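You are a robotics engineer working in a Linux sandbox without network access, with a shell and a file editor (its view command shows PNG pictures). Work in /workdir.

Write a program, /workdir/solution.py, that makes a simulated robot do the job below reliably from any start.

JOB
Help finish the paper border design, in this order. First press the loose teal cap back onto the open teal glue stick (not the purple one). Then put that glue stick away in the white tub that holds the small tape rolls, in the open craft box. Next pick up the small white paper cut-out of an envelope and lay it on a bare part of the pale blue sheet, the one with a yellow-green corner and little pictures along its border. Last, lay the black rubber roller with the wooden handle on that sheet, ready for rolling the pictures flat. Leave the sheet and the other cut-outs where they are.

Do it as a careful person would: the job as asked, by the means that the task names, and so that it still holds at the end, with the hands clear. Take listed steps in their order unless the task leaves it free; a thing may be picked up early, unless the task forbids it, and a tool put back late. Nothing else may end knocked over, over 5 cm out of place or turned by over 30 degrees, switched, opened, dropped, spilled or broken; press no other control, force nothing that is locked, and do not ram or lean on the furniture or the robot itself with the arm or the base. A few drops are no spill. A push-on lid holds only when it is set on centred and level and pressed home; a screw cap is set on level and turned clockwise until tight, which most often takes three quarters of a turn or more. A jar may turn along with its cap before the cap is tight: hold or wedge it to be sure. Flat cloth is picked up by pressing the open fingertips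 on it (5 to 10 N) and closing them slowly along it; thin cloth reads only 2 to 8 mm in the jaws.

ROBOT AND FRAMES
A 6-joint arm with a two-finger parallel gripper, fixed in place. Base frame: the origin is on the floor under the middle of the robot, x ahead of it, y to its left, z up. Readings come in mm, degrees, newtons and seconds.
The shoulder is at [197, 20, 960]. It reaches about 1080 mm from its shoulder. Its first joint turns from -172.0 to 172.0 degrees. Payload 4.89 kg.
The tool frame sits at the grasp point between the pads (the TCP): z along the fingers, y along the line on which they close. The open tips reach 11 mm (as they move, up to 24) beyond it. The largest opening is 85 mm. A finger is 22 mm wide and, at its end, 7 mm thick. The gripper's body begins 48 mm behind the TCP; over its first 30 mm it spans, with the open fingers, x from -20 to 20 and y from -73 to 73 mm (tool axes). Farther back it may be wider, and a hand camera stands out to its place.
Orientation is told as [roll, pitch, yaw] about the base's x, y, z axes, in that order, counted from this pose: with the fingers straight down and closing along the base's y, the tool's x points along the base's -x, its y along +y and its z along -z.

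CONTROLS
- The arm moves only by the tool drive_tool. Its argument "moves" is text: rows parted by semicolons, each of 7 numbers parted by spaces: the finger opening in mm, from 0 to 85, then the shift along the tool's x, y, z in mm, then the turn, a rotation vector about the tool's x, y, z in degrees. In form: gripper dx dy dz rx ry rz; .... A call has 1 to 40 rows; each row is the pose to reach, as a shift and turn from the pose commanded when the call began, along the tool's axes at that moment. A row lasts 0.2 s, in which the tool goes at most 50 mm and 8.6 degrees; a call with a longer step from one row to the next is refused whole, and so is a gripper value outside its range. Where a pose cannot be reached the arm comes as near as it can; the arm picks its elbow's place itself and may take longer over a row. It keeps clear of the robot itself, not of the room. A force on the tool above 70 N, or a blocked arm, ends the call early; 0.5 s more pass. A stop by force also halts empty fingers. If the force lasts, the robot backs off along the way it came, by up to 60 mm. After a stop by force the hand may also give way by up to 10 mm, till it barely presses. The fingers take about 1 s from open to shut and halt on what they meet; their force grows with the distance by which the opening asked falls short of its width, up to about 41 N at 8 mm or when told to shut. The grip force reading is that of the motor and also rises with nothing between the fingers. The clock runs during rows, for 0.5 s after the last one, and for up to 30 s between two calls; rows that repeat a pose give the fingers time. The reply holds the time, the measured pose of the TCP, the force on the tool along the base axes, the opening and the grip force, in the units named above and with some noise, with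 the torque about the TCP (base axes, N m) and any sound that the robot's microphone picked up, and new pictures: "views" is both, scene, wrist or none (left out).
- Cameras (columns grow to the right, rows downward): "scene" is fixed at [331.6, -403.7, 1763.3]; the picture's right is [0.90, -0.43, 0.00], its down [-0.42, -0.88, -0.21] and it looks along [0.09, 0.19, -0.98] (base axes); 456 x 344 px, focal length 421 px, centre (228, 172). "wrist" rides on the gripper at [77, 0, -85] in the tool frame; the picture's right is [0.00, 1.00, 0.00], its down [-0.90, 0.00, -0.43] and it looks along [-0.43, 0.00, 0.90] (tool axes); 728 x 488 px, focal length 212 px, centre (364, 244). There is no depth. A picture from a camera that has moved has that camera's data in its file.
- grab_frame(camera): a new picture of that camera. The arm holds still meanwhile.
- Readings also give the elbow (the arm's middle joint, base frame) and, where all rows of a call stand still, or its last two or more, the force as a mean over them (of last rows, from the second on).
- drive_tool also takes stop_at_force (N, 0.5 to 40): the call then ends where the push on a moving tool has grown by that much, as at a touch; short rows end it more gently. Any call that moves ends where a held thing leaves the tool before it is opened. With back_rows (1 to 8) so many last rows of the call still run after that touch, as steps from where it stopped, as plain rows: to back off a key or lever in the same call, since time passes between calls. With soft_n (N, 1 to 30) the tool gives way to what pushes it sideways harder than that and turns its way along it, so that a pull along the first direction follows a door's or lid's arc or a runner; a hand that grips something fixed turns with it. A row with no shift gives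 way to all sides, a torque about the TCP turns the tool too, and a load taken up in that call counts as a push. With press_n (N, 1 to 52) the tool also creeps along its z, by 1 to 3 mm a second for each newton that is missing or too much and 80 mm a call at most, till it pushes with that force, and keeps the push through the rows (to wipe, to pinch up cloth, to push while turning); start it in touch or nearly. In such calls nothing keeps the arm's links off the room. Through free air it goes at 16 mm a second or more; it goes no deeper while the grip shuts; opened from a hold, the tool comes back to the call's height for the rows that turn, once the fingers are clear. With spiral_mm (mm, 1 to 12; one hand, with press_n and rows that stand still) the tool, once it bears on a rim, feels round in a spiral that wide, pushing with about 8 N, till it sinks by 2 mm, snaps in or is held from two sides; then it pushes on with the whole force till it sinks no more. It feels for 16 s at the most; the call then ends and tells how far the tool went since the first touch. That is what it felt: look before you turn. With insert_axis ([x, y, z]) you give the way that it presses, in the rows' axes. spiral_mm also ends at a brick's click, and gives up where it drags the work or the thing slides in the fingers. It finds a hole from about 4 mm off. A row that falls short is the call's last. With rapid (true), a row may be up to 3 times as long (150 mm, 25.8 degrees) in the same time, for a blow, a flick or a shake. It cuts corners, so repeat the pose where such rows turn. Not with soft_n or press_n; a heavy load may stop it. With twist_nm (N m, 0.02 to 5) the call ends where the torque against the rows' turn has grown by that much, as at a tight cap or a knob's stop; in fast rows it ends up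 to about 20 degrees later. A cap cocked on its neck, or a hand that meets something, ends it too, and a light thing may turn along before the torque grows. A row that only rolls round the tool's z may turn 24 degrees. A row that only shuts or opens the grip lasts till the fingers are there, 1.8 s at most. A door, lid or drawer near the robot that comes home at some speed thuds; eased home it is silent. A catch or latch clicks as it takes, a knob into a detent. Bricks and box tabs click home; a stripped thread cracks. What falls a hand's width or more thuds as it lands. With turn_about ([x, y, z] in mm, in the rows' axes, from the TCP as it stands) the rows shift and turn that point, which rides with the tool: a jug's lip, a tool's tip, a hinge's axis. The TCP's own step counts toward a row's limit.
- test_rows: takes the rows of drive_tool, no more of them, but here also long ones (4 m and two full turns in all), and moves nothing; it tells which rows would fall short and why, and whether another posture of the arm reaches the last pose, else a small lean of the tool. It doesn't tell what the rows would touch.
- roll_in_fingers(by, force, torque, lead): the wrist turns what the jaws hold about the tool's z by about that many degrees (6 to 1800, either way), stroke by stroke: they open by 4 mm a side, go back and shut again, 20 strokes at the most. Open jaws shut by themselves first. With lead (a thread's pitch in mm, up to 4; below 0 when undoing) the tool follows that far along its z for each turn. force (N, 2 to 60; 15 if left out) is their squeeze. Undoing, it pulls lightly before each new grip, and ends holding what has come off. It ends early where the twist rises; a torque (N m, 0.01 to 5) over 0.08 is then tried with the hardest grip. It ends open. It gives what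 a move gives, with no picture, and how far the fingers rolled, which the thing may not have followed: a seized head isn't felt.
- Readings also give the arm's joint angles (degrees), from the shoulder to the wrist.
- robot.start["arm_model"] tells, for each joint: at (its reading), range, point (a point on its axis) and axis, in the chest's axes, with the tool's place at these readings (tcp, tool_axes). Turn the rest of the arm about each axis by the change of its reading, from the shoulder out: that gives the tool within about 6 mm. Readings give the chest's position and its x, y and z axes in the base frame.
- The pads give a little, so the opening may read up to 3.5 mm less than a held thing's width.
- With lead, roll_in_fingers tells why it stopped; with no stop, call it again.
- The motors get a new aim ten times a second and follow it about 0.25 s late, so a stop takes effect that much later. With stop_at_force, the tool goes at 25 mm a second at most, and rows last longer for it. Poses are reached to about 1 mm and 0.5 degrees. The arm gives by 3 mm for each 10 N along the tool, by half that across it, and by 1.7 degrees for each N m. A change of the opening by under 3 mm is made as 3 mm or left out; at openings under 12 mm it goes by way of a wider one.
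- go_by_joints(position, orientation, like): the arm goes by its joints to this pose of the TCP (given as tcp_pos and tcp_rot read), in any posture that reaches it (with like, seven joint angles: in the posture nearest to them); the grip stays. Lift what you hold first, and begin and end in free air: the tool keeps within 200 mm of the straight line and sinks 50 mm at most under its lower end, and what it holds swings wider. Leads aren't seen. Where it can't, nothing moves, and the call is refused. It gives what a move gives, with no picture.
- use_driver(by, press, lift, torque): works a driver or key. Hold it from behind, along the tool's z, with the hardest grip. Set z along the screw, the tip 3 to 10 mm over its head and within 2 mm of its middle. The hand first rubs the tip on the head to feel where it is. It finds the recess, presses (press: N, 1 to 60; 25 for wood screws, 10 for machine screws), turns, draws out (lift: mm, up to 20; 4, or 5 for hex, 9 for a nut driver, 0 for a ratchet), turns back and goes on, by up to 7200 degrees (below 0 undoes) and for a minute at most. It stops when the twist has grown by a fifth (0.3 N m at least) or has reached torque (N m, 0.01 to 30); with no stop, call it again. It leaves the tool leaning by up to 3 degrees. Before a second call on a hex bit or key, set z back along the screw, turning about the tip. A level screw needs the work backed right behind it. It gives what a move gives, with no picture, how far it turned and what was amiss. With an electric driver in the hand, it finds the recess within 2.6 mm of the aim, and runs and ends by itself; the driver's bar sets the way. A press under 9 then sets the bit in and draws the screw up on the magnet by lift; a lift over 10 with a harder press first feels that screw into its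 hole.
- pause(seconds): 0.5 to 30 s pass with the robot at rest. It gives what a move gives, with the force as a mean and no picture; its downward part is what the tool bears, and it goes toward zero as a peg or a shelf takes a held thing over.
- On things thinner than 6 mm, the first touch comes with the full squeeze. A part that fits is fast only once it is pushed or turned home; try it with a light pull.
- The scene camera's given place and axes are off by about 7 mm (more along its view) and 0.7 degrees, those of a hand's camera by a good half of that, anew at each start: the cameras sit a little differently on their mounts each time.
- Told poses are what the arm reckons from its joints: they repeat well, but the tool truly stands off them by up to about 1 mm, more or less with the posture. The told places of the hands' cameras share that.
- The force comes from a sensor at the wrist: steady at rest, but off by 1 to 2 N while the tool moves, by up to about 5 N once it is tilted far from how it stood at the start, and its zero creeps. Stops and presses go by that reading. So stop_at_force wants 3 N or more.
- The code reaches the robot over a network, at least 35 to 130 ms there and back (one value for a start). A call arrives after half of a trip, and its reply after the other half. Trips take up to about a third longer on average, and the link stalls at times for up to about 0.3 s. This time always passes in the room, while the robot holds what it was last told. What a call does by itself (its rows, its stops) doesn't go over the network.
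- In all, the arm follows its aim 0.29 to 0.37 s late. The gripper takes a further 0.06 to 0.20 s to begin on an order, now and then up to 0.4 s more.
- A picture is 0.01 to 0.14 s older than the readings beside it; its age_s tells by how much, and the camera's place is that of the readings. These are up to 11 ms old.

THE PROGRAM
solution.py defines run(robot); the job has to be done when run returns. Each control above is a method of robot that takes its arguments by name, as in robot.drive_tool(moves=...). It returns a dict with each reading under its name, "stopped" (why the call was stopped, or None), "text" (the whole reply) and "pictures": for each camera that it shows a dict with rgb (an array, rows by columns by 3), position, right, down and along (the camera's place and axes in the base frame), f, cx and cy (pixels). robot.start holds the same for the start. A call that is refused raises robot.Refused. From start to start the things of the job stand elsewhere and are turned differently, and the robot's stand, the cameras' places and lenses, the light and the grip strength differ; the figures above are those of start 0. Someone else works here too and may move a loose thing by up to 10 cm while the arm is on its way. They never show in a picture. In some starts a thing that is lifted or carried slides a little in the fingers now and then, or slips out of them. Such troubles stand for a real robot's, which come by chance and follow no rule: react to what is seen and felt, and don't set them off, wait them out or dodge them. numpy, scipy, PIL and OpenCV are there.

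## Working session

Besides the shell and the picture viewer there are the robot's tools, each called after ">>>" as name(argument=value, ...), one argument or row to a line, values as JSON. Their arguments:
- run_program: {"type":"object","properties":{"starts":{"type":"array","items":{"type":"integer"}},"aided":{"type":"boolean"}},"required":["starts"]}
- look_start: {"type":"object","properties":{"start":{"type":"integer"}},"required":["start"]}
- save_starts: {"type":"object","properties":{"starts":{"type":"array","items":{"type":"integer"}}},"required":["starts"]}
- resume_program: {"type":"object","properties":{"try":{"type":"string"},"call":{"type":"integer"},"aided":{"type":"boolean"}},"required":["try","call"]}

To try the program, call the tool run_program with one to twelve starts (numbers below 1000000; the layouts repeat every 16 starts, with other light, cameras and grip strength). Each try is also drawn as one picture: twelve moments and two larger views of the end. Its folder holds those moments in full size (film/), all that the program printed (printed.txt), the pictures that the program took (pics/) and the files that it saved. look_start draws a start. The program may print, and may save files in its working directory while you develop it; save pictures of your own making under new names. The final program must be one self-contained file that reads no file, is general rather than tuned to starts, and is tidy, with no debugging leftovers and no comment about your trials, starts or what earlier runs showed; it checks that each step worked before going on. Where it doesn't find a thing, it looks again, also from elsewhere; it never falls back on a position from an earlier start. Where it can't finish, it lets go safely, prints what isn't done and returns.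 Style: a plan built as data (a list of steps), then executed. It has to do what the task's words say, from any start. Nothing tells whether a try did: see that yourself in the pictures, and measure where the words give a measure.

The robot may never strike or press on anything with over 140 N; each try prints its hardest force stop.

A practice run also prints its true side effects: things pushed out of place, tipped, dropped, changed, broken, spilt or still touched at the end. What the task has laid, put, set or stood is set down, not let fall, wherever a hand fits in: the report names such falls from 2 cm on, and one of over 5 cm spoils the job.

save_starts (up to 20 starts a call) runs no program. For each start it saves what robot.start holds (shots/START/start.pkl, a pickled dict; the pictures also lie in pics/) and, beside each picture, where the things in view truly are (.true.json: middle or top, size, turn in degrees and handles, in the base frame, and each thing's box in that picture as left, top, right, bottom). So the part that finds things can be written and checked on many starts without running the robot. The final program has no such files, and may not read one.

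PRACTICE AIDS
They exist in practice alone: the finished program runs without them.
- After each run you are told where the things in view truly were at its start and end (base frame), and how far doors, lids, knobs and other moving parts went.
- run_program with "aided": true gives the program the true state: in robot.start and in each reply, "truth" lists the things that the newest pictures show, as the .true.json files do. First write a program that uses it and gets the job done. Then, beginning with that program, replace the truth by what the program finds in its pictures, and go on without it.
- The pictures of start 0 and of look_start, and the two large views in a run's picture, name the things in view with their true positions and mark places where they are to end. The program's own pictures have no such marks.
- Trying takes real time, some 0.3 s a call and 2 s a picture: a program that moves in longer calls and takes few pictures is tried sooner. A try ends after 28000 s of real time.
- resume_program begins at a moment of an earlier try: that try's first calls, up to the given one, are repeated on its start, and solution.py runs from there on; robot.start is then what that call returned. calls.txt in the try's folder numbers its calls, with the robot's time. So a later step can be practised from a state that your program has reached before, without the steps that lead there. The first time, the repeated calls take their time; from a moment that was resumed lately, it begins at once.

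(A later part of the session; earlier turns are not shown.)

>>> run_program(
  starts=[1,2,4,7,9,10,13,14],
  aided=true,
)

```text
start 1: the program ran to its end; ended at 62 s after 25 calls; force stops 0; side effects: none; picture: runs/012_start1/film.png
truly, at the start (base frame, mm): glue stick middle [435.0, -405.0, 796.0], turned -90.0 degrees; tape tub middle [433.0, -147.0, 777.0], turned -86.0 degrees; envelope cut-out middle [665.0, -354.0, 750.0], its own corners [[652.0, -327.0, 750.0], [645.0, -378.0, 751.0], [678.0, -383.0, 751.0], [685.0, -331.0, 750.0]], 100% lying open; border sheet middle [513.0, 56.0, 750.0], its own corners [[396.0, 188.0, 750.0], [414.0, -91.0, 750.0], [630.0, -76.0, 750.0], [612.0, 202.0, 750.0]], 100% lying open; rubber roller middle [423.0, -564.0, 762.0], turned 111.0 degrees; glue stick cap middle [412.0, -455.0, 832.0], turned -90.0 degrees; glue stick paste middle [435.0, -405.0, 797.0], slid to -0.0 (shut 0.0, open 48.0); glue stick middle [412.0, -455.0, 796.0], turned -90.0 degrees; box lid middle [498.0, -278.0, 769.0], turned to 188.0 degrees (shut 0.0, open 188.0); roller drum middle [399.0, -502.0, 766.0], turned to 2.9 degrees (shut 0.0, open 360.0); paper tape roll middle [425.0, -157.0, 765.0], turned -90.0 degrees; eraser middle [512.0, -165.0, 763.0], turned -82.0 degrees; cap cut-out middle [541.0, -456.0, 750.0], its own corners [[532.0, -439.0, 750.0], [534.0, -479.0, 751.0], [554.0, -452.0, 750.0], [548.0, -441.0, 750.0]], 100% lying open; button tub middle [501.0, -143.0, 777.0], turned -86.0 degrees; compartment box middle [488.0, -143.0, 770.0], turned -86.0 degrees; paper tape roll middle [441.0, -109.0, 765.0], turned -90.0 degrees
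truly, at the end (base frame, mm): glue stick middle [435.0, -405.0, 796.0], turned -90.0 degrees; tape tub middle [433.0, -147.0, 777.0], turned -86.0 degrees; envelope cut-out middle [665.0, -354.0, 750.0], its own corners [[652.0, -327.0, 750.0], [645.0, -378.0, 751.0], [678.0, -383.0, 751.0], [685.0, -331.0, 750.0]], 100% lying open; border sheet middle [513.0, 56.0, 750.0], its own corners [[396.0, 188.0, 750.0], [414.0, -91.0, 750.0], [630.0, -76.0, 750.0], [612.0, 202.0, 750.0]], 100% lying open; rubber roller middle [423.0, -564.0, 762.0], turned 111.0 degrees; glue stick cap middle [412.0, -455.0, 832.0], turned -90.0 degrees; glue stick middle [412.0, -455.0, 796.0], turned -90.0 degrees; glue stick paste middle [435.0, -405.0, 797.0], slid to -0.0 (shut 0.0, open 48.0); roller drum middle [399.0, -502.0, 766.0], turned to 2.9 degrees (shut 0.0, open 360.0); glue stick wheel middle [412.0, -455.0, 756.0], turned to -0.0 degrees (shut 0.0, open 2880.0); glue stick wheel middle [435.0, -405.0, 756.0], turned to -0.0 degrees (shut 0.0, open 2880.0); cap cut-out middle [541.0, -456.0, 750.0], its own corners [[532.0, -439.0, 750.0], [534.0, -479.0, 751.0], [554.0, -452.0, 750.0], [548.0, -441.0, 750.0]], 100% lying open; box lid middle [498.0, -278.0, 769.0], turned to 188.0 degrees (shut 0.0, open 188.0); shoe cut-out middle [585.0, -421.0, 750.0], its own corners [[570.0, -408.0, 750.0], [587.0, -445.0, 751.0], [597.0, -411.0, 750.0], [589.0, -399.0, 750.0]], 100% lying open; clock cut-out middle [599.0, -477.0, 750.0], its own corners [[588.0, -460.0, 750.0], [581.0, -481.0, 751.0], [609.0, -492.0, 751.0], [615.0, -467.0, 750.0]], 100% lying open; plant cut-out middle [611.0, -600.0, 750.0], its own corners [[590.0, -601.0, 750.0], [594.0, -612.0, 750.0], [627.0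, -608.0, 751.0], [619.0, -583.0, 750.0]], 100% lying open
truly, parts that move: glue stick paste slides from 0 (shut) to 48 (open) mm: -0 at the start, -0 to -0 on the way, -0 at the end; box lid turns from 0 (shut) to 188 (open) degrees: 188 at the start, 188 to 188 on the way, 188 at the end; roller drum turns from 0 (shut) to 360 (open) degrees: 2.9 at the start, 2.9 to 2.9 on the way, 2.9 at the end; glue stick wheel turns from 0 (shut) to 2880 (open) degrees: -0 at the start, -0 to -0 on the way, -0 at the end; box latch turns from 0 (shut) to 128 (open) degrees: 128 at the start, 128 to 128 on the way, 128 at the end; binder clip jaw turns from 0 (shut) to 35 (open) degrees: -0 at the start, -0 to -0 on the way, -0 at the end; binder clip jaw turns from 0 (shut) to 35 (open) degrees: -0 at the start, -0 to -0 on the way, -0 at the end; binder clip jaw turns from 0 (shut) to 35 (open) degrees: -0 at the start, -0 to -0 on the way, -0 at the end

start 2: the program ran to its end; ended at 60 s after 25 calls; force stops 0; side effects: none; picture: runs/012_start2/film.png
truly, at the start (base frame, mm): glue stick middle [535.0, -455.0, 796.0], turned -90.0 degrees; tape tub middle [533.0, -197.0, 777.0], turned -86.0 degrees; envelope cut-out middle [765.0, -404.0, 750.0], its own corners [[752.0, -377.0, 750.0], [745.0, -428.0, 751.0], [778.0, -433.0, 751.0], [785.0, -381.0, 750.0]], 100% lying open; border sheet middle [613.0, 6.0, 750.0], its own corners [[496.0, 138.0, 750.0], [514.0, -141.0, 750.0], [730.0, -126.0, 750.0], [712.0, 152.0, 750.0]], 100% lying open; rubber roller middle [660.0, -792.0, 762.0], turned 130.0 degrees; paper tape roll middle [525.0, -207.0, 765.0], turned -90.0 degrees; paper tape roll middle [541.0, -159.0, 765.0], turned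 -90.0 degrees; button tub middle [601.0, -193.0, 777.0], turned -86.0 degrees; compartment box middle [588.0, -193.0, 770.0], turned -86.0 degrees; eraser middle [612.0, -215.0, 763.0], turned -82.0 degrees; box latch middle [583.0, -114.0, 779.0], turned to 128.0 degrees (shut 0.0, open 128.0); button middle [581.0, -143.0, 765.0], turned 160.0 degrees; button middle [589.0, -157.0, 762.0], turned -150.0 degrees; box lid middle [598.0, -328.0, 769.0], turned to 188.0 degrees (shut 0.0, open 188.0); button middle [596.0, -142.0, 762.0], turned -100.0 degrees; binder clip jaw middle [638.0, -173.0, 760.0], turned to -0.0 degrees (shut 0.0, open 35.0)
truly, at the end (base frame, mm): glue stick middle [535.0, -455.0, 796.0], turned -90.0 degrees; tape tub middle [533.0, -197.0, 777.0], turned -86.0 degrees; envelope cut-out middle [765.0, -404.0, 750.0], its own corners [[752.0, -377.0, 750.0], [745.0, -428.0, 751.0], [778.0, -433.0, 751.0], [785.0, -381.0, 750.0]], 100% lying open; border sheet middle [613.0, 6.0, 750.0], its own corners [[496.0, 138.0, 750.0], [514.0, -141.0, 750.0], [730.0, -126.0, 750.0], [712.0, 152.0, 750.0]], 100% lying open; rubber roller middle [660.0, -792.0, 762.0], turned 130.0 degrees; glue stick cap middle [512.0, -505.0, 832.0], turned -90.0 degrees; glue stick middle [512.0, -505.0, 796.0], turned -90.0 degrees; glue stick paste middle [535.0, -455.0, 797.0], slid to -0.0 (shut 0.0, open 48.0); glue stick wheel middle [512.0, -505.0, 756.0], turned to -0.0 degrees (shut 0.0, open 2880.0); glue stick wheel middle [535.0, -455.0, 756.0], turned to -0.0 degrees (shut 0.0, open 2880.0); cap cut-out middle [641.0, -506.0, 750.0], its own corners [[632.0, -489.0, 750.0], [634.0, -529.0, 751.0], [654.0, -502.0, 750.0], [648.0, -492.0, 750.0]],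 100% lying open; box lid middle [598.0, -328.0, 769.0], turned to 188.0 degrees (shut 0.0, open 188.0); shoe cut-out middle [685.0, -471.0, 750.0], its own corners [[670.0, -458.0, 750.0], [687.0, -495.0, 751.0], [697.0, -461.0, 750.0], [689.0, -449.0, 750.0]], 100% lying open; clock cut-out middle [699.0, -527.0, 750.0], its own corners [[688.0, -510.0, 750.0], [681.0, -531.0, 751.0], [709.0, -542.0, 751.0], [715.0, -518.0, 750.0]], 100% lying open; roller drum middle [617.0, -741.0, 766.0], turned to 2.9 degrees (shut 0.0, open 360.0); plant cut-out middle [711.0, -650.0, 750.0], its own corners [[690.0, -651.0, 750.0], [694.0, -662.0, 750.0], [727.0, -658.0, 751.0], [719.0, -633.0, 750.0]], 100% lying open
truly, parts that move: box latch turns from 0 (shut) to 128 (open) degrees: 128 at the start, 128 to 128 on the way, 128 at the end; box lid turns from 0 (shut) to 188 (open) degrees: 188 at the start, 188 to 188 on the way, 188 at the end; binder clip jaw turns from 0 (shut) to 35 (open) degrees: -0 at the start, -0 to -0 on the way, -0 at the end; roller drum turns from 0 (shut) to 360 (open) degrees: 2.9 at the start, 2.9 to 2.9 on the way, 2.9 at the end; glue stick paste slides from 0 (shut) to 48 (open) mm: -0 at the start, -0 to -0 on the way, -0 at the end; glue stick wheel turns from 0 (shut) to 2880 (open) degrees: -0 at the start, -0 to -0 on the way, -0 at the end; binder clip jaw turns from 0 (shut) to 35 (open) degrees: -0 at the start, -0 to -0 on the way, -0 at the end; binder clip jaw turns from 0 (shut) to 35 (open) degrees: -0 at the start, -0 to -0 on the way, -0 at the end

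start 4: the program ran to its end; ended at 60 s after 25 calls; force stops 0; side effects: none; picture: runs/012_start4/film.png
truly, at the start (base frame, mm): glue stick middle [535.0, -405.0, 796.0], turned -90.0 degrees; tape tub middle [533.0, -147.0, 777.0], turned -86.0 degrees; envelope cut-out middle [765.0, -354.0, 750.0], its own corners [[752.0, -327.0, 750.0], [745.0, -378.0, 751.0], [778.0, -383.0, 751.0], [785.0, -331.0, 750.0]], 100% lying open; border sheet middle [613.0, 56.0, 750.0], its own corners [[496.0, 188.0, 750.0], [514.0, -91.0, 750.0], [730.0, -76.0, 750.0], [712.0, 202.0, 750.0]], 100% lying open; rubber roller middle [624.0, -743.0, 762.0], turned 124.0 degrees; glue stick cap middle [512.0, -455.0, 832.0], turned -90.0 degrees; glue stick paste middle [535.0, -405.0, 797.0], slid to -0.0 (shut 0.0, open 48.0); box lid middle [598.0, -278.0, 769.0], turned to 188.0 degrees (shut 0.0, open 188.0); paper tape roll middle [525.0, -157.0, 765.0], turned -90.0 degrees; glue stick middle [512.0, -455.0, 796.0], turned -90.0 degrees; button tub middle [601.0, -143.0, 777.0], turned -86.0 degrees; eraser middle [612.0, -165.0, 763.0], turned -82.0 degrees; compartment box middle [588.0, -143.0, 770.0], turned -86.0 degrees; paper tape roll middle [541.0, -109.0, 765.0], turned -90.0 degrees; glue stick wheel middle [535.0, -405.0, 756.0], turned to -0.0 degrees (shut 0.0, open 2880.0); button middle [589.0, -107.0, 762.0], turned -150.0 degrees
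truly, at the end (base frame, mm): glue stick middle [535.0, -405.0, 796.0], turned -90.0 degrees; tape tub middle [533.0, -147.0, 777.0], turned -86.0 degrees; envelope cut-out middle [765.0, -354.0, 750.0], its own corners [[752.0, -327.0, 750.0], [745.0, -378.0, 751.0], [778.0, -383.0, 751.0], [785.0, -331.0, 750.0]], 100% lying open; border sheet middle [613.0, 56.0, 750.0], its own corners [[496.0, 188.0, 750.0], [514.0, -91.0, 750.0], [730.0, -76.0, 750.0], [712.0, 202.0, 750.0]], 100% lying open; rubber roller middle [624.0, -743.0, 762.0], turned 124.0 degrees; glue stick cap middle [512.0, -455.0, 832.0], turned -90.0 degrees; glue stick middle [512.0, -455.0, 796.0], turned -90.0 degrees; glue stick paste middle [535.0, -405.0, 797.0], slid to -0.0 (shut 0.0, open 48.0); glue stick wheel middle [512.0, -455.0, 756.0], turned to -0.0 degrees (shut 0.0, open 2880.0); glue stick wheel middle [535.0, -405.0, 756.0], turned to -0.0 degrees (shut 0.0, open 2880.0); cap cut-out middle [641.0, -456.0, 750.0], its own corners [[632.0, -439.0, 750.0], [634.0, -479.0, 751.0], [654.0, -452.0, 750.0], [648.0, -441.0, 750.0]], 100% lying open; box lid middle [598.0, -278.0, 769.0], turned to 188.0 degrees (shut 0.0, open 188.0); shoe cut-out middle [685.0, -421.0, 750.0], its own corners [[670.0, -408.0, 750.0], [687.0, -445.0, 751.0], [697.0, -411.0, 750.0], [689.0, -399.0, 750.0]], 100% lying open; clock cut-out middle [699.0, -477.0, 750.0], its own corners [[688.0, -460.0, 750.0], [681.0, -481.0, 751.0], [709.0, -492.0, 751.0], [715.0, -467.0, 750.0]], 100% lying open; roller drum middle [586.0, -688.0, 766.0], turned to 2.9 degrees (shut 0.0, open 360.0); plant cut-out middle [711.0, -600.0, 750.0], its own corners [[690.0, -601.0, 750.0], [694.0, -612.0, 750.0], [727.0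, -608.0, 751.0], [719.0, -583.0, 750.0]], 100% lying open
truly, parts that move: glue stick paste slides from 0 (shut) to 48 (open) mm: -0 at the start, -0 to -0 on the way, -0 at the end; box lid turns from 0 (shut) to 188 (open) degrees: 188 at the start, 188 to 188 on the way, 188 at the end; glue stick wheel turns from 0 (shut) to 2880 (open) degrees: -0 at the start, -0 to -0 on the way, -0 at the end; roller drum turns from 0 (shut) to 360 (open) degrees: 2.9 at the start, 2.9 to 2.9 on the way, 2.9 at the end; box latch turns from 0 (shut) to 128 (open) degrees: 128 at the start, 128 to 128 on the way, 128 at the end; binder clip jaw turns from 0 (shut) to 35 (open) degrees: -0 at the start, -0 to -0 on the way, -0 at the end; binder clip jaw turns from 0 (shut) to 35 (open) degrees: -0 at the start, -0 to -0 on the way, -0 at the end; binder clip jaw turns from 0 (shut) to 35 (open) degrees: -0 at the start, -0 to -0 on the way, -0 at the end

start 7: the program ran to its end; ended at 64 s after 25 calls; force stops 0; side effects: none; picture: runs/012_start7/film.png
truly, at the start (base frame, mm): glue stick middle [485.0, -405.0, 796.0], turned -90.0 degrees; tape tub middle [483.0, -147.0, 777.0], turned -86.0 degrees; envelope cut-out middle [715.0, -354.0, 750.0], its own corners [[702.0, -327.0, 750.0], [695.0, -378.0, 751.0], [728.0, -383.0, 751.0], [735.0, -331.0, 750.0]], 100% lying open; border sheet middle [563.0, 56.0, 750.0], its own corners [[446.0, 188.0, 750.0], [464.0, -91.0, 750.0], [680.0, -76.0, 750.0], [662.0, 202.0, 750.0]], 100% lying open; rubber roller middle [539.0, -632.0, 762.0], turned -124.0 degrees; paint marker cap middle [714.0, -15.0, 864.0], turned -56.0 degrees; whiteboard marker cap middle [730.0, -9.0, 871.0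], turned -152.0 degrees; permanent marker cap middle [730.0, -27.0, 877.0], turned -90.0 degrees; felt pen cap middle [758.0, 1.0, 886.0], turned 139.0 degrees; felt pen cap middle [769.0, -17.0, 894.0], turned 89.0 degrees; highlighter cap middle [714.0, -35.0, 848.0], turned 59.0 degrees; felt pen cap middle [769.0, -35.0, 888.0], turned 39.0 degrees; gel pen cap middle [758.0, -53.0, 882.0], turned -8.0 degrees; pencil middle [726.0, -61.0, 840.0], turned -100.0 degrees; paint marker middle [714.0, -15.0, 815.0], turned -56.0 degrees; whiteboard marker middle [730.0, -9.0, 818.0], turned -152.0 degrees
truly, at the end (base frame, mm): glue stick middle [485.0, -405.0, 796.0], turned -90.0 degrees; tape tub middle [483.0, -147.0, 777.0], turned -86.0 degrees; envelope cut-out middle [715.0, -354.0, 750.0], its own corners [[702.0, -327.0, 750.0], [695.0, -378.0, 751.0], [728.0, -383.0, 751.0], [735.0, -331.0, 750.0]], 100% lying open; border sheet middle [563.0, 56.0, 750.0], its own corners [[446.0, 188.0, 750.0], [464.0, -91.0, 750.0], [680.0, -76.0, 750.0], [662.0, 202.0, 750.0]], 100% lying open; rubber roller middle [539.0, -632.0, 762.0], turned -124.0 degrees; glue stick cap middle [462.0, -455.0, 832.0], turned -90.0 degrees; glue stick middle [462.0, -455.0, 796.0], turned -90.0 degrees; glue stick paste middle [485.0, -405.0, 797.0], slid to -0.0 (shut 0.0, open 48.0); glue stick wheel middle [462.0, -455.0, 756.0], turned to -0.0 degrees (shut 0.0, open 2880.0); glue stick wheel middle [485.0, -405.0, 756.0], turned to -0.0 degrees (shut 0.0, open 2880.0); cap cut-out middle [591.0, -456.0, 750.0], its own corners [[582.0, -439.0, 750.0], [584.0, -479.0, 751.0], [604.0, -452.0, 750.0], [598.0, -442.0, 750.0]], 100% lying open; box lid middle [548.0, -278.0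, 769.0], turned to 188.0 degrees (shut 0.0, open 188.0); shoe cut-out middle [635.0, -421.0, 750.0], its own corners [[620.0, -408.0, 750.0], [637.0, -445.0, 751.0], [647.0, -411.0, 750.0], [639.0, -399.0, 750.0]], 100% lying open; roller drum middle [502.0, -687.0, 766.0], turned to 2.9 degrees (shut 0.0, open 360.0); clock cut-out middle [649.0, -477.0, 750.0], its own corners [[638.0, -460.0, 750.0], [631.0, -481.0, 751.0], [659.0, -492.0, 751.0], [665.0, -467.0, 750.0]], 100% lying open; plant cut-out middle [661.0, -600.0, 750.0], its own corners [[640.0, -601.0, 750.0], [644.0, -612.0, 750.0], [677.0, -608.0, 751.0], [669.0, -583.0, 750.0]], 100% lying open
truly, parts that move: roller drum turns from 0 (shut) to 360 (open) degrees: 2.9 at the start, 2.9 to 2.9 on the way, 2.9 at the end; glue stick wheel turns from 0 (shut) to 2880 (open) degrees: -0 at the start, -0 to -0 on the way, -0 at the end; glue stick paste slides from 0 (shut) to 48 (open) mm: -0 at the start, -0 to -0 on the way, -0 at the end; box lid turns from 0 (shut) to 188 (open) degrees: 188 at the start, 188 to 188 on the way, 188 at the end; box latch turns from 0 (shut) to 128 (open) degrees: 128 at the start, 128 to 128 on the way, 128 at the end; binder clip jaw turns from 0 (shut) to 35 (open) degrees: -0 at the start, -0 to -0 on the way, -0 at the end; binder clip jaw turns from 0 (shut) to 35 (open) degrees: -0 at the start, -0 to -0 on the way, -0 at the end; binder clip jaw turns from 0 (shut) to 35 (open) degrees: -0 at the start, -0 to -0 on the way, -0 at the end

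start 9: the program ran to its end; ended at 62 s after 25 calls; force stops 0; side effects: none; picture: runs/012_start9/film.png
truly, at the start (base frame, mm): glue stick middle [435.0, -405.0, 796.0], turned -90.0 degrees; tape tub middle [433.0, -147.0, 777.0], turned -86.0 degrees; envelope cut-out middle [665.0, -354.0, 750.0], its own corners [[652.0, -327.0, 750.0], [645.0, -378.0, 751.0], [678.0, -383.0, 751.0], [685.0, -331.0, 750.0]], 100% lying open; border sheet middle [513.0, 56.0, 750.0], its own corners [[396.0, 188.0, 750.0], [414.0, -91.0, 750.0], [630.0, -76.0, 750.0], [612.0, 202.0, 750.0]], 100% lying open; rubber roller middle [507.0, -764.0, 762.0], turned 142.0 degrees; glue stick cap middle [412.0, -455.0, 832.0], turned -90.0 degrees; glue stick middle [412.0, -455.0, 796.0], turned -90.0 degrees; glue stick paste middle [435.0, -405.0, 797.0], slid to -0.0 (shut 0.0, open 48.0); glue stick wheel middle [412.0, -455.0, 756.0], turned to -0.0 degrees (shut 0.0, open 2880.0); glue stick wheel middle [435.0, -405.0, 756.0], turned to -0.0 degrees (shut 0.0, open 2880.0); roller drum middle [455.0, -723.0, 766.0], turned to 2.9 degrees (shut 0.0, open 360.0)
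truly, at the end (base frame, mm): glue stick middle [435.0, -405.0, 796.0], turned -90.0 degrees; tape tub middle [433.0, -147.0, 777.0], turned -86.0 degrees; envelope cut-out middle [665.0, -354.0, 750.0], its own corners [[652.0, -327.0, 750.0], [645.0, -378.0, 751.0], [678.0, -383.0, 751.0], [685.0, -331.0, 750.0]], 100% lying open; border sheet middle [513.0, 56.0, 750.0], its own corners [[396.0, 188.0, 750.0], [414.0, -91.0, 750.0], [630.0, -76.0, 750.0], [612.0, 202.0, 750.0]], 100% lying open; rubber roller middle [507.0, -764.0, 762.0], turned 142.0 degrees; glue stick cap middle [412.0, -455.0, 832.0], turned -90.0 degrees; glue stick middle [412.0, -455.0, 796.0], turned -90.0 degrees; glue stick paste middle [435.0, -405.0, 797.0], slid to -0.0 (shut 0.0, open 48.0); glue stick wheel middle [412.0, -455.0, 756.0], turned to -0.0 degrees (shut 0.0, open 2880.0); glue stick wheel middle [435.0, -405.0, 756.0], turned to -0.0 degrees (shut 0.0, open 2880.0); cap cut-out middle [541.0, -456.0, 750.0], its own corners [[532.0, -439.0, 750.0], [534.0, -479.0, 751.0], [554.0, -452.0, 750.0], [548.0, -441.0, 750.0]], 100% lying open; box lid middle [498.0, -278.0, 769.0], turned to 188.0 degrees (shut 0.0, open 188.0); shoe cut-out middle [585.0, -421.0, 750.0], its own corners [[570.0, -408.0, 750.0], [587.0, -445.0, 751.0], [597.0, -411.0, 750.0], [589.0, -399.0, 750.0]], 100% lying open; clock cut-out middle [599.0, -477.0, 750.0], its own corners [[588.0, -460.0, 750.0], [581.0, -481.0, 751.0], [609.0, -492.0, 751.0], [615.0, -467.0, 750.0]], 100% lying open; roller drum middle [455.0, -723.0, 766.0], turned to 2.9 degrees (shut 0.0, open 360.0); plant cut-out middle [611.0, -600.0, 750.0], its own corners [[590.0, -601.0, 750.0], [594.0, -612.0, 750.0], [627.0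, -608.0, 751.0], [619.0, -583.0, 750.0]], 100% lying open
truly, parts that move: glue stick paste slides from 0 (shut) to 48 (open) mm: -0 at the start, -0 to -0 on the way, -0 at the end; glue stick wheel turns from 0 (shut) to 2880 (open) degrees: -0 at the start, -0 to -0 on the way, -0 at the end; glue stick wheel turns from 0 (shut) to 2880 (open) degrees: -0 at the start, -0 to -0 on the way, -0 at the end; roller drum turns from 0 (shut) to 360 (open) degrees: 2.9 at the start, 2.9 to 2.9 on the way, 2.9 at the end; glue stick wheel turns from 0 (shut) to 2880 (open) degrees: -0 at the start, -0 to -0 on the way, -0 at the end; box lid turns from 0 (shut) to 188 (open) degrees: 188 at the start, 188 to 188 on the way, 188 at the end; box latch turns from 0 (shut) to 128 (open) degrees: 128 at the start, 128 to 128 on the way, 128 at the end; binder clip jaw turns from 0 (shut) to 35 (open) degrees: -0 at the start, -0 to -0 on the way, -0 at the end

start 10: the program ran to its end; ended at 60 s after 25 calls; force stops 0; side effects: none; picture: runs/012_start10/film.png
truly, at the start (base frame, mm): glue stick middle [485.0, -455.0, 796.0], turned -90.0 degrees; tape tub middle [483.0, -197.0, 777.0], turned -86.0 degrees; envelope cut-out middle [715.0, -404.0, 750.0], its own corners [[702.0, -377.0, 750.0], [695.0, -428.0, 751.0], [728.0, -433.0, 751.0], [735.0, -381.0, 750.0]], 100% lying open; border sheet middle [563.0, 6.0, 750.0], its own corners [[446.0, 138.0, 750.0], [464.0, -141.0, 750.0], [680.0, -126.0, 750.0], [662.0, 152.0, 750.0]], 100% lying open; rubber roller middle [583.0, -805.0, 762.0], turned -4.0 degrees; glue stick cap middle [462.0, -505.0, 832.0], turned -90.0 degrees; paper tape roll middle [475.0, -207.0, 765.0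], turned -90.0 degrees; glue stick paste middle [485.0, -455.0, 797.0], slid to -0.0 (shut 0.0, open 48.0); box lid middle [548.0, -328.0, 769.0], turned to 188.0 degrees (shut 0.0, open 188.0); paper tape roll middle [491.0, -159.0, 765.0], turned -90.0 degrees; button tub middle [551.0, -193.0, 777.0], turned -86.0 degrees; compartment box middle [538.0, -193.0, 770.0], turned -86.0 degrees; glue stick middle [462.0, -505.0, 796.0], turned -90.0 degrees; eraser middle [562.0, -215.0, 763.0], turned -82.0 degrees; glue stick wheel middle [485.0, -455.0, 756.0], turned to -0.0 degrees (shut 0.0, open 2880.0); box latch middle [533.0, -113.0, 779.0], turned to 128.0 degrees (shut 0.0, open 128.0)
truly, at the end (base frame, mm): glue stick middle [485.0, -455.0, 796.0], turned -90.0 degrees; tape tub middle [483.0, -197.0, 777.0], turned -86.0 degrees; envelope cut-out middle [715.0, -404.0, 750.0], its own corners [[702.0, -377.0, 750.0], [695.0, -428.0, 751.0], [728.0, -433.0, 751.0], [735.0, -381.0, 750.0]], 100% lying open; border sheet middle [563.0, 6.0, 750.0], its own corners [[446.0, 138.0, 750.0], [464.0, -141.0, 750.0], [680.0, -126.0, 750.0], [662.0, 152.0, 750.0]], 100% lying open; rubber roller middle [583.0, -805.0, 762.0], turned -4.0 degrees; glue stick cap middle [462.0, -505.0, 832.0], turned -90.0 degrees; glue stick middle [462.0, -505.0, 796.0], turned -90.0 degrees; glue stick paste middle [485.0, -455.0, 797.0], slid to -0.0 (shut 0.0, open 48.0); glue stick wheel middle [462.0, -505.0, 756.0], turned to -0.0 degrees (shut 0.0, open 2880.0); glue stick wheel middle [485.0, -455.0, 756.0], turned to -0.0 degrees (shut 0.0, open 2880.0); cap cut-out middle [591.0, -506.0, 750.0], its own corners [[582.0, -489.0, 750.0], [584.0, -529.0, 751.0], [604.0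, -502.0, 750.0], [598.0, -491.0, 750.0]], 100% lying open; box lid middle [548.0, -328.0, 769.0], turned to 188.0 degrees (shut 0.0, open 188.0); shoe cut-out middle [635.0, -471.0, 750.0], its own corners [[620.0, -458.0, 750.0], [637.0, -495.0, 751.0], [647.0, -461.0, 750.0], [639.0, -449.0, 750.0]], 100% lying open; clock cut-out middle [649.0, -527.0, 750.0], its own corners [[638.0, -510.0, 750.0], [631.0, -531.0, 751.0], [659.0, -542.0, 751.0], [665.0, -517.0, 750.0]], 100% lying open; plant cut-out middle [661.0, -650.0, 750.0], its own corners [[640.0, -651.0, 750.0], [644.0, -662.0, 750.0], [677.0, -658.0, 751.0], [669.0, -633.0, 750.0]], 100% lying open; camera cut-out middle [716.0, -515.0, 750.0], its own corners [[708.0, -493.0, 750.0], [699.0, -530.0, 751.0], [721.0, -536.0, 751.0], [730.0, -499.0, 750.0]], 100% lying open
truly, parts that move: glue stick paste slides from 0 (shut) to 48 (open) mm: -0 at the start, -0 to -0 on the way, -0 at the end; box lid turns from 0 (shut) to 188 (open) degrees: 188 at the start, 188 to 188 on the way, 188 at the end; glue stick wheel turns from 0 (shut) to 2880 (open) degrees: -0 at the start, -0 to -0 on the way, -0 at the end; box latch turns from 0 (shut) to 128 (open) degrees: 128 at the start, 128 to 128 on the way, 128 at the end; roller drum turns from 0 (shut) to 360 (open) degrees: 2.9 at the start, 2.9 to 2.9 on the way, 2.9 at the end; glue stick wheel turns from 0 (shut) to 2880 (open) degrees: -0 at the start, -0 to -0 on the way, -0 at the end; glue stick wheel turns from 0 (shut) to 2880 (open) degrees: -0 at the start, -0 to -0 on the way, -0 at the end; binder clip jaw turns from 0 (shut) to 35 (open) degrees: -0 at the start, -0 to -0 on the way, -0 at the end

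start 13: the program ran to its end; ended at 58 s after 25 calls; force stops 0; side effects: none; picture: runs/012_start13/film.png
truly, at the start (base frame, mm): glue stick middle [535.0, -355.0, 796.0], turned -90.0 degrees; tape tub middle [533.0, -97.0, 777.0], turned -86.0 degrees; envelope cut-out middle [765.0, -304.0, 750.0], its own corners [[752.0, -277.0, 750.0], [745.0, -328.0, 751.0], [778.0, -333.0, 751.0], [785.0, -281.0, 750.0]], 100% lying open; border sheet middle [613.0, 106.0, 750.0], its own corners [[496.0, 238.0, 750.0], [514.0, -41.0, 750.0], [730.0, -26.0, 750.0], [712.0, 252.0, 750.0]], 100% lying open; rubber roller middle [583.0, -497.0, 762.0], turned -2.0 degrees; glue stick cap middle [512.0, -405.0, 832.0], turned -90.0 degrees; glue stick paste middle [535.0, -355.0, 797.0], slid to -0.0 (shut 0.0, open 48.0); glue stick middle [512.0, -405.0, 796.0], turned -90.0 degrees; paper tape roll middle [525.0, -107.0, 765.0], turned -90.0 degrees; glue stick wheel middle [535.0, -355.0, 756.0], turned to -0.0 degrees (shut 0.0, open 2880.0); box lid middle [598.0, -228.0, 769.0], turned to 188.0 degrees (shut 0.0, open 188.0); glue stick wheel middle [512.0, -405.0, 756.0], turned to -0.0 degrees (shut 0.0, open 2880.0); paper tape roll middle [541.0, -59.0, 765.0], turned -90.0 degrees; compartment box middle [588.0, -93.0, 770.0], turned -86.0 degrees; button tub middle [601.0, -93.0, 777.0], turned -86.0 degrees; eraser middle [612.0, -115.0, 763.0], turned -82.0 degrees
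truly, at the end (base frame, mm): glue stick middle [535.0, -355.0, 796.0], turned -90.0 degrees; tape tub middle [533.0, -97.0, 777.0], turned -86.0 degrees; envelope cut-out middle [765.0, -304.0, 750.0], its own corners [[752.0, -277.0, 750.0], [745.0, -328.0, 751.0], [778.0, -333.0, 751.0], [785.0, -281.0, 750.0]], 100% lying open; border sheet middle [613.0, 106.0, 750.0], its own corners [[496.0, 238.0, 750.0], [514.0, -41.0, 750.0], [730.0, -26.0, 750.0], [712.0, 252.0, 750.0]], 100% lying open; rubber roller middle [583.0, -497.0, 762.0], turned -2.0 degrees; glue stick cap middle [512.0, -405.0, 832.0], turned -90.0 degrees; glue stick middle [512.0, -405.0, 796.0], turned -90.0 degrees; glue stick paste middle [535.0, -355.0, 797.0], slid to -0.0 (shut 0.0, open 48.0); glue stick wheel middle [512.0, -405.0, 756.0], turned to -0.0 degrees (shut 0.0, open 2880.0); glue stick wheel middle [535.0, -355.0, 756.0], turned to -0.0 degrees (shut 0.0, open 2880.0); cap cut-out middle [641.0, -406.0, 750.0], its own corners [[632.0, -389.0, 750.0], [634.0, -429.0, 751.0], [654.0, -402.0, 750.0], [648.0, -391.0, 750.0]], 100% lying open; roller drum middle [650.0, -500.0, 766.0], turned to 2.9 degrees (shut 0.0, open 360.0); box lid middle [598.0, -228.0, 769.0], turned to 188.0 degrees (shut 0.0, open 188.0); shoe cut-out middle [685.0, -371.0, 750.0], its own corners [[670.0, -358.0, 750.0], [687.0, -395.0, 751.0], [697.0, -361.0, 750.0], [689.0, -349.0, 750.0]], 100% lying open; clock cut-out middle [699.0, -427.0, 750.0], its own corners [[688.0, -410.0, 750.0], [681.0, -431.0, 751.0], [709.0, -442.0, 751.0], [715.0, -417.0, 750.0]], 100% lying open; plant cut-out middle [711.0, -550.0, 750.0], its own corners [[690.0, -551.0, 750.0], [694.0, -562.0, 750.0], [727.0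, -558.0, 751.0], [719.0, -533.0, 750.0]], 100% lying open
truly, parts that move: glue stick paste slides from 0 (shut) to 48 (open) mm: -0 at the start, -0 to -0 on the way, -0 at the end; glue stick wheel turns from 0 (shut) to 2880 (open) degrees: -0 at the start, -0 to -0 on the way, -0 at the end; box lid turns from 0 (shut) to 188 (open) degrees: 188 at the start, 188 to 188 on the way, 188 at the end; glue stick wheel turns from 0 (shut) to 2880 (open) degrees: -0 at the start, -0 to -0 on the way, -0 at the end; roller drum turns from 0 (shut) to 360 (open) degrees: 2.9 at the start, 2.9 to 2.9 on the way, 2.9 at the end; glue stick wheel turns from 0 (shut) to 2880 (open) degrees: -0 at the start, -0 to -0 on the way, -0 at the end; box latch turns from 0 (shut) to 128 (open) degrees: 128 at the start, 128 to 128 on the way, 128 at the end; binder clip jaw turns from 0 (shut) to 35 (open) degrees: -0 at the start, -0 to -0 on the way, -0 at the end

start 14: the program ran to its end; ended at 62 s after 25 calls; force stops 0; side effects: none; picture: runs/012_start14/film.png
truly, at the start (base frame, mm): glue stick middle [435.0, -405.0, 796.0], turned -90.0 degrees; tape tub middle [433.0, -147.0, 777.0], turned -86.0 degrees; envelope cut-out middle [665.0, -354.0, 750.0], its own corners [[652.0, -327.0, 750.0], [645.0, -378.0, 751.0], [678.0, -383.0, 751.0], [685.0, -331.0, 750.0]], 100% lying open; border sheet middle [513.0, 56.0, 750.0], its own corners [[396.0, 188.0, 750.0], [414.0, -91.0, 750.0], [630.0, -76.0, 750.0], [612.0, 202.0, 750.0]], 100% lying open; rubber roller middle [469.0, -796.0, 762.0], turned 157.0 degrees; glue stick cap middle [412.0, -455.0, 832.0], turned -90.0 degrees; glue stick paste middle [435.0, -405.0, 797.0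], slid to -0.0 (shut 0.0, open 48.0); box lid middle [498.0, -278.0, 769.0], turned to 188.0 degrees (shut 0.0, open 188.0); glue stick middle [412.0, -455.0, 796.0], turned -90.0 degrees; shoe cut-out middle [585.0, -421.0, 750.0], its own corners [[570.0, -408.0, 750.0], [587.0, -445.0, 751.0], [597.0, -411.0, 750.0], [589.0, -399.0, 750.0]], 100% lying open; cap cut-out middle [541.0, -456.0, 750.0], its own corners [[532.0, -439.0, 750.0], [534.0, -479.0, 751.0], [554.0, -452.0, 750.0], [548.0, -441.0, 750.0]], 100% lying open; eraser middle [512.0, -165.0, 763.0], turned -82.0 degrees; button tub middle [501.0, -143.0, 777.0], turned -86.0 degrees; clock cut-out middle [599.0, -477.0, 750.0], its own corners [[588.0, -460.0, 750.0], [581.0, -481.0, 751.0], [609.0, -492.0, 751.0], [615.0, -467.0, 750.0]], 100% lying open; paper tape roll middle [425.0, -157.0, 765.0], turned -90.0 degrees; compartment box middle [488.0, -143.0, 770.0], turned -86.0 degrees
truly, at the end (base frame, mm): glue stick middle [435.0, -405.0, 796.0], turned -90.0 degrees; tape tub middle [433.0, -147.0, 777.0], turned -86.0 degrees; envelope cut-out middle [665.0, -354.0, 750.0], its own corners [[652.0, -327.0, 750.0], [645.0, -378.0, 751.0], [678.0, -383.0, 751.0], [685.0, -331.0, 750.0]], 100% lying open; border sheet middle [513.0, 56.0, 750.0], its own corners [[396.0, 188.0, 750.0], [414.0, -91.0, 750.0], [630.0, -76.0, 750.0], [612.0, 202.0, 750.0]], 100% lying open; rubber roller middle [469.0, -796.0, 762.0], turned 157.0 degrees; glue stick cap middle [412.0, -455.0, 832.0], turned -90.0 degrees; glue stick middle [412.0, -455.0, 796.0], turned -90.0 degrees; glue stick paste middle [435.0, -405.0, 797.0], slid to -0.0 (shut 0.0, open 48.0); glue stick wheel middle [412.0,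 -455.0, 756.0], turned to -0.0 degrees (shut 0.0, open 2880.0); glue stick wheel middle [435.0, -405.0, 756.0], turned to -0.0 degrees (shut 0.0, open 2880.0); cap cut-out middle [541.0, -456.0, 750.0], its own corners [[532.0, -439.0, 750.0], [534.0, -479.0, 751.0], [554.0, -452.0, 750.0], [548.0, -441.0, 750.0]], 100% lying open; box lid middle [498.0, -278.0, 769.0], turned to 188.0 degrees (shut 0.0, open 188.0); shoe cut-out middle [585.0, -421.0, 750.0], its own corners [[570.0, -408.0, 750.0], [587.0, -445.0, 751.0], [597.0, -411.0, 750.0], [589.0, -399.0, 750.0]], 100% lying open; clock cut-out middle [599.0, -477.0, 750.0], its own corners [[588.0, -460.0, 750.0], [581.0, -481.0, 751.0], [609.0, -492.0, 751.0], [615.0, -467.0, 750.0]], 100% lying open; plant cut-out middle [611.0, -600.0, 750.0], its own corners [[590.0, -601.0, 750.0], [594.0, -612.0, 750.0], [627.0, -608.0, 751.0], [619.0, -583.0, 750.0]], 100% lying open; roller drum middle [407.0, -771.0, 766.0], turned to 2.9 degrees (shut 0.0, open 360.0)
truly, parts that move: glue stick paste slides from 0 (shut) to 48 (open) mm: -0 at the start, -0 to -0 on the way, -0 at the end; box lid turns from 0 (shut) to 188 (open) degrees: 188 at the start, 188 to 188 on the way, 188 at the end; roller drum turns from 0 (shut) to 360 (open) degrees: 2.9 at the start, 2.9 to 2.9 on the way, 2.9 at the end; glue stick wheel turns from 0 (shut) to 2880 (open) degrees: -0 at the start, -0 to -0 on the way, -0 at the end; box latch turns from 0 (shut) to 128 (open) degrees: 128 at the start, 128 to 128 on the way, 128 at the end; binder clip jaw turns from 0 (shut) to 35 (open) degrees: -0 at the start, -0 to -0 on the way, -0 at the end; binder clip jaw turns from 0 (shut) to 35 (open) degrees: -0 at the start, -0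 to -0 on the way, -0 at the end; binder clip jaw turns from 0 (shut) to 35 (open) degrees: -0 at the start, -0 to -0 on the way, -0 at the end
```

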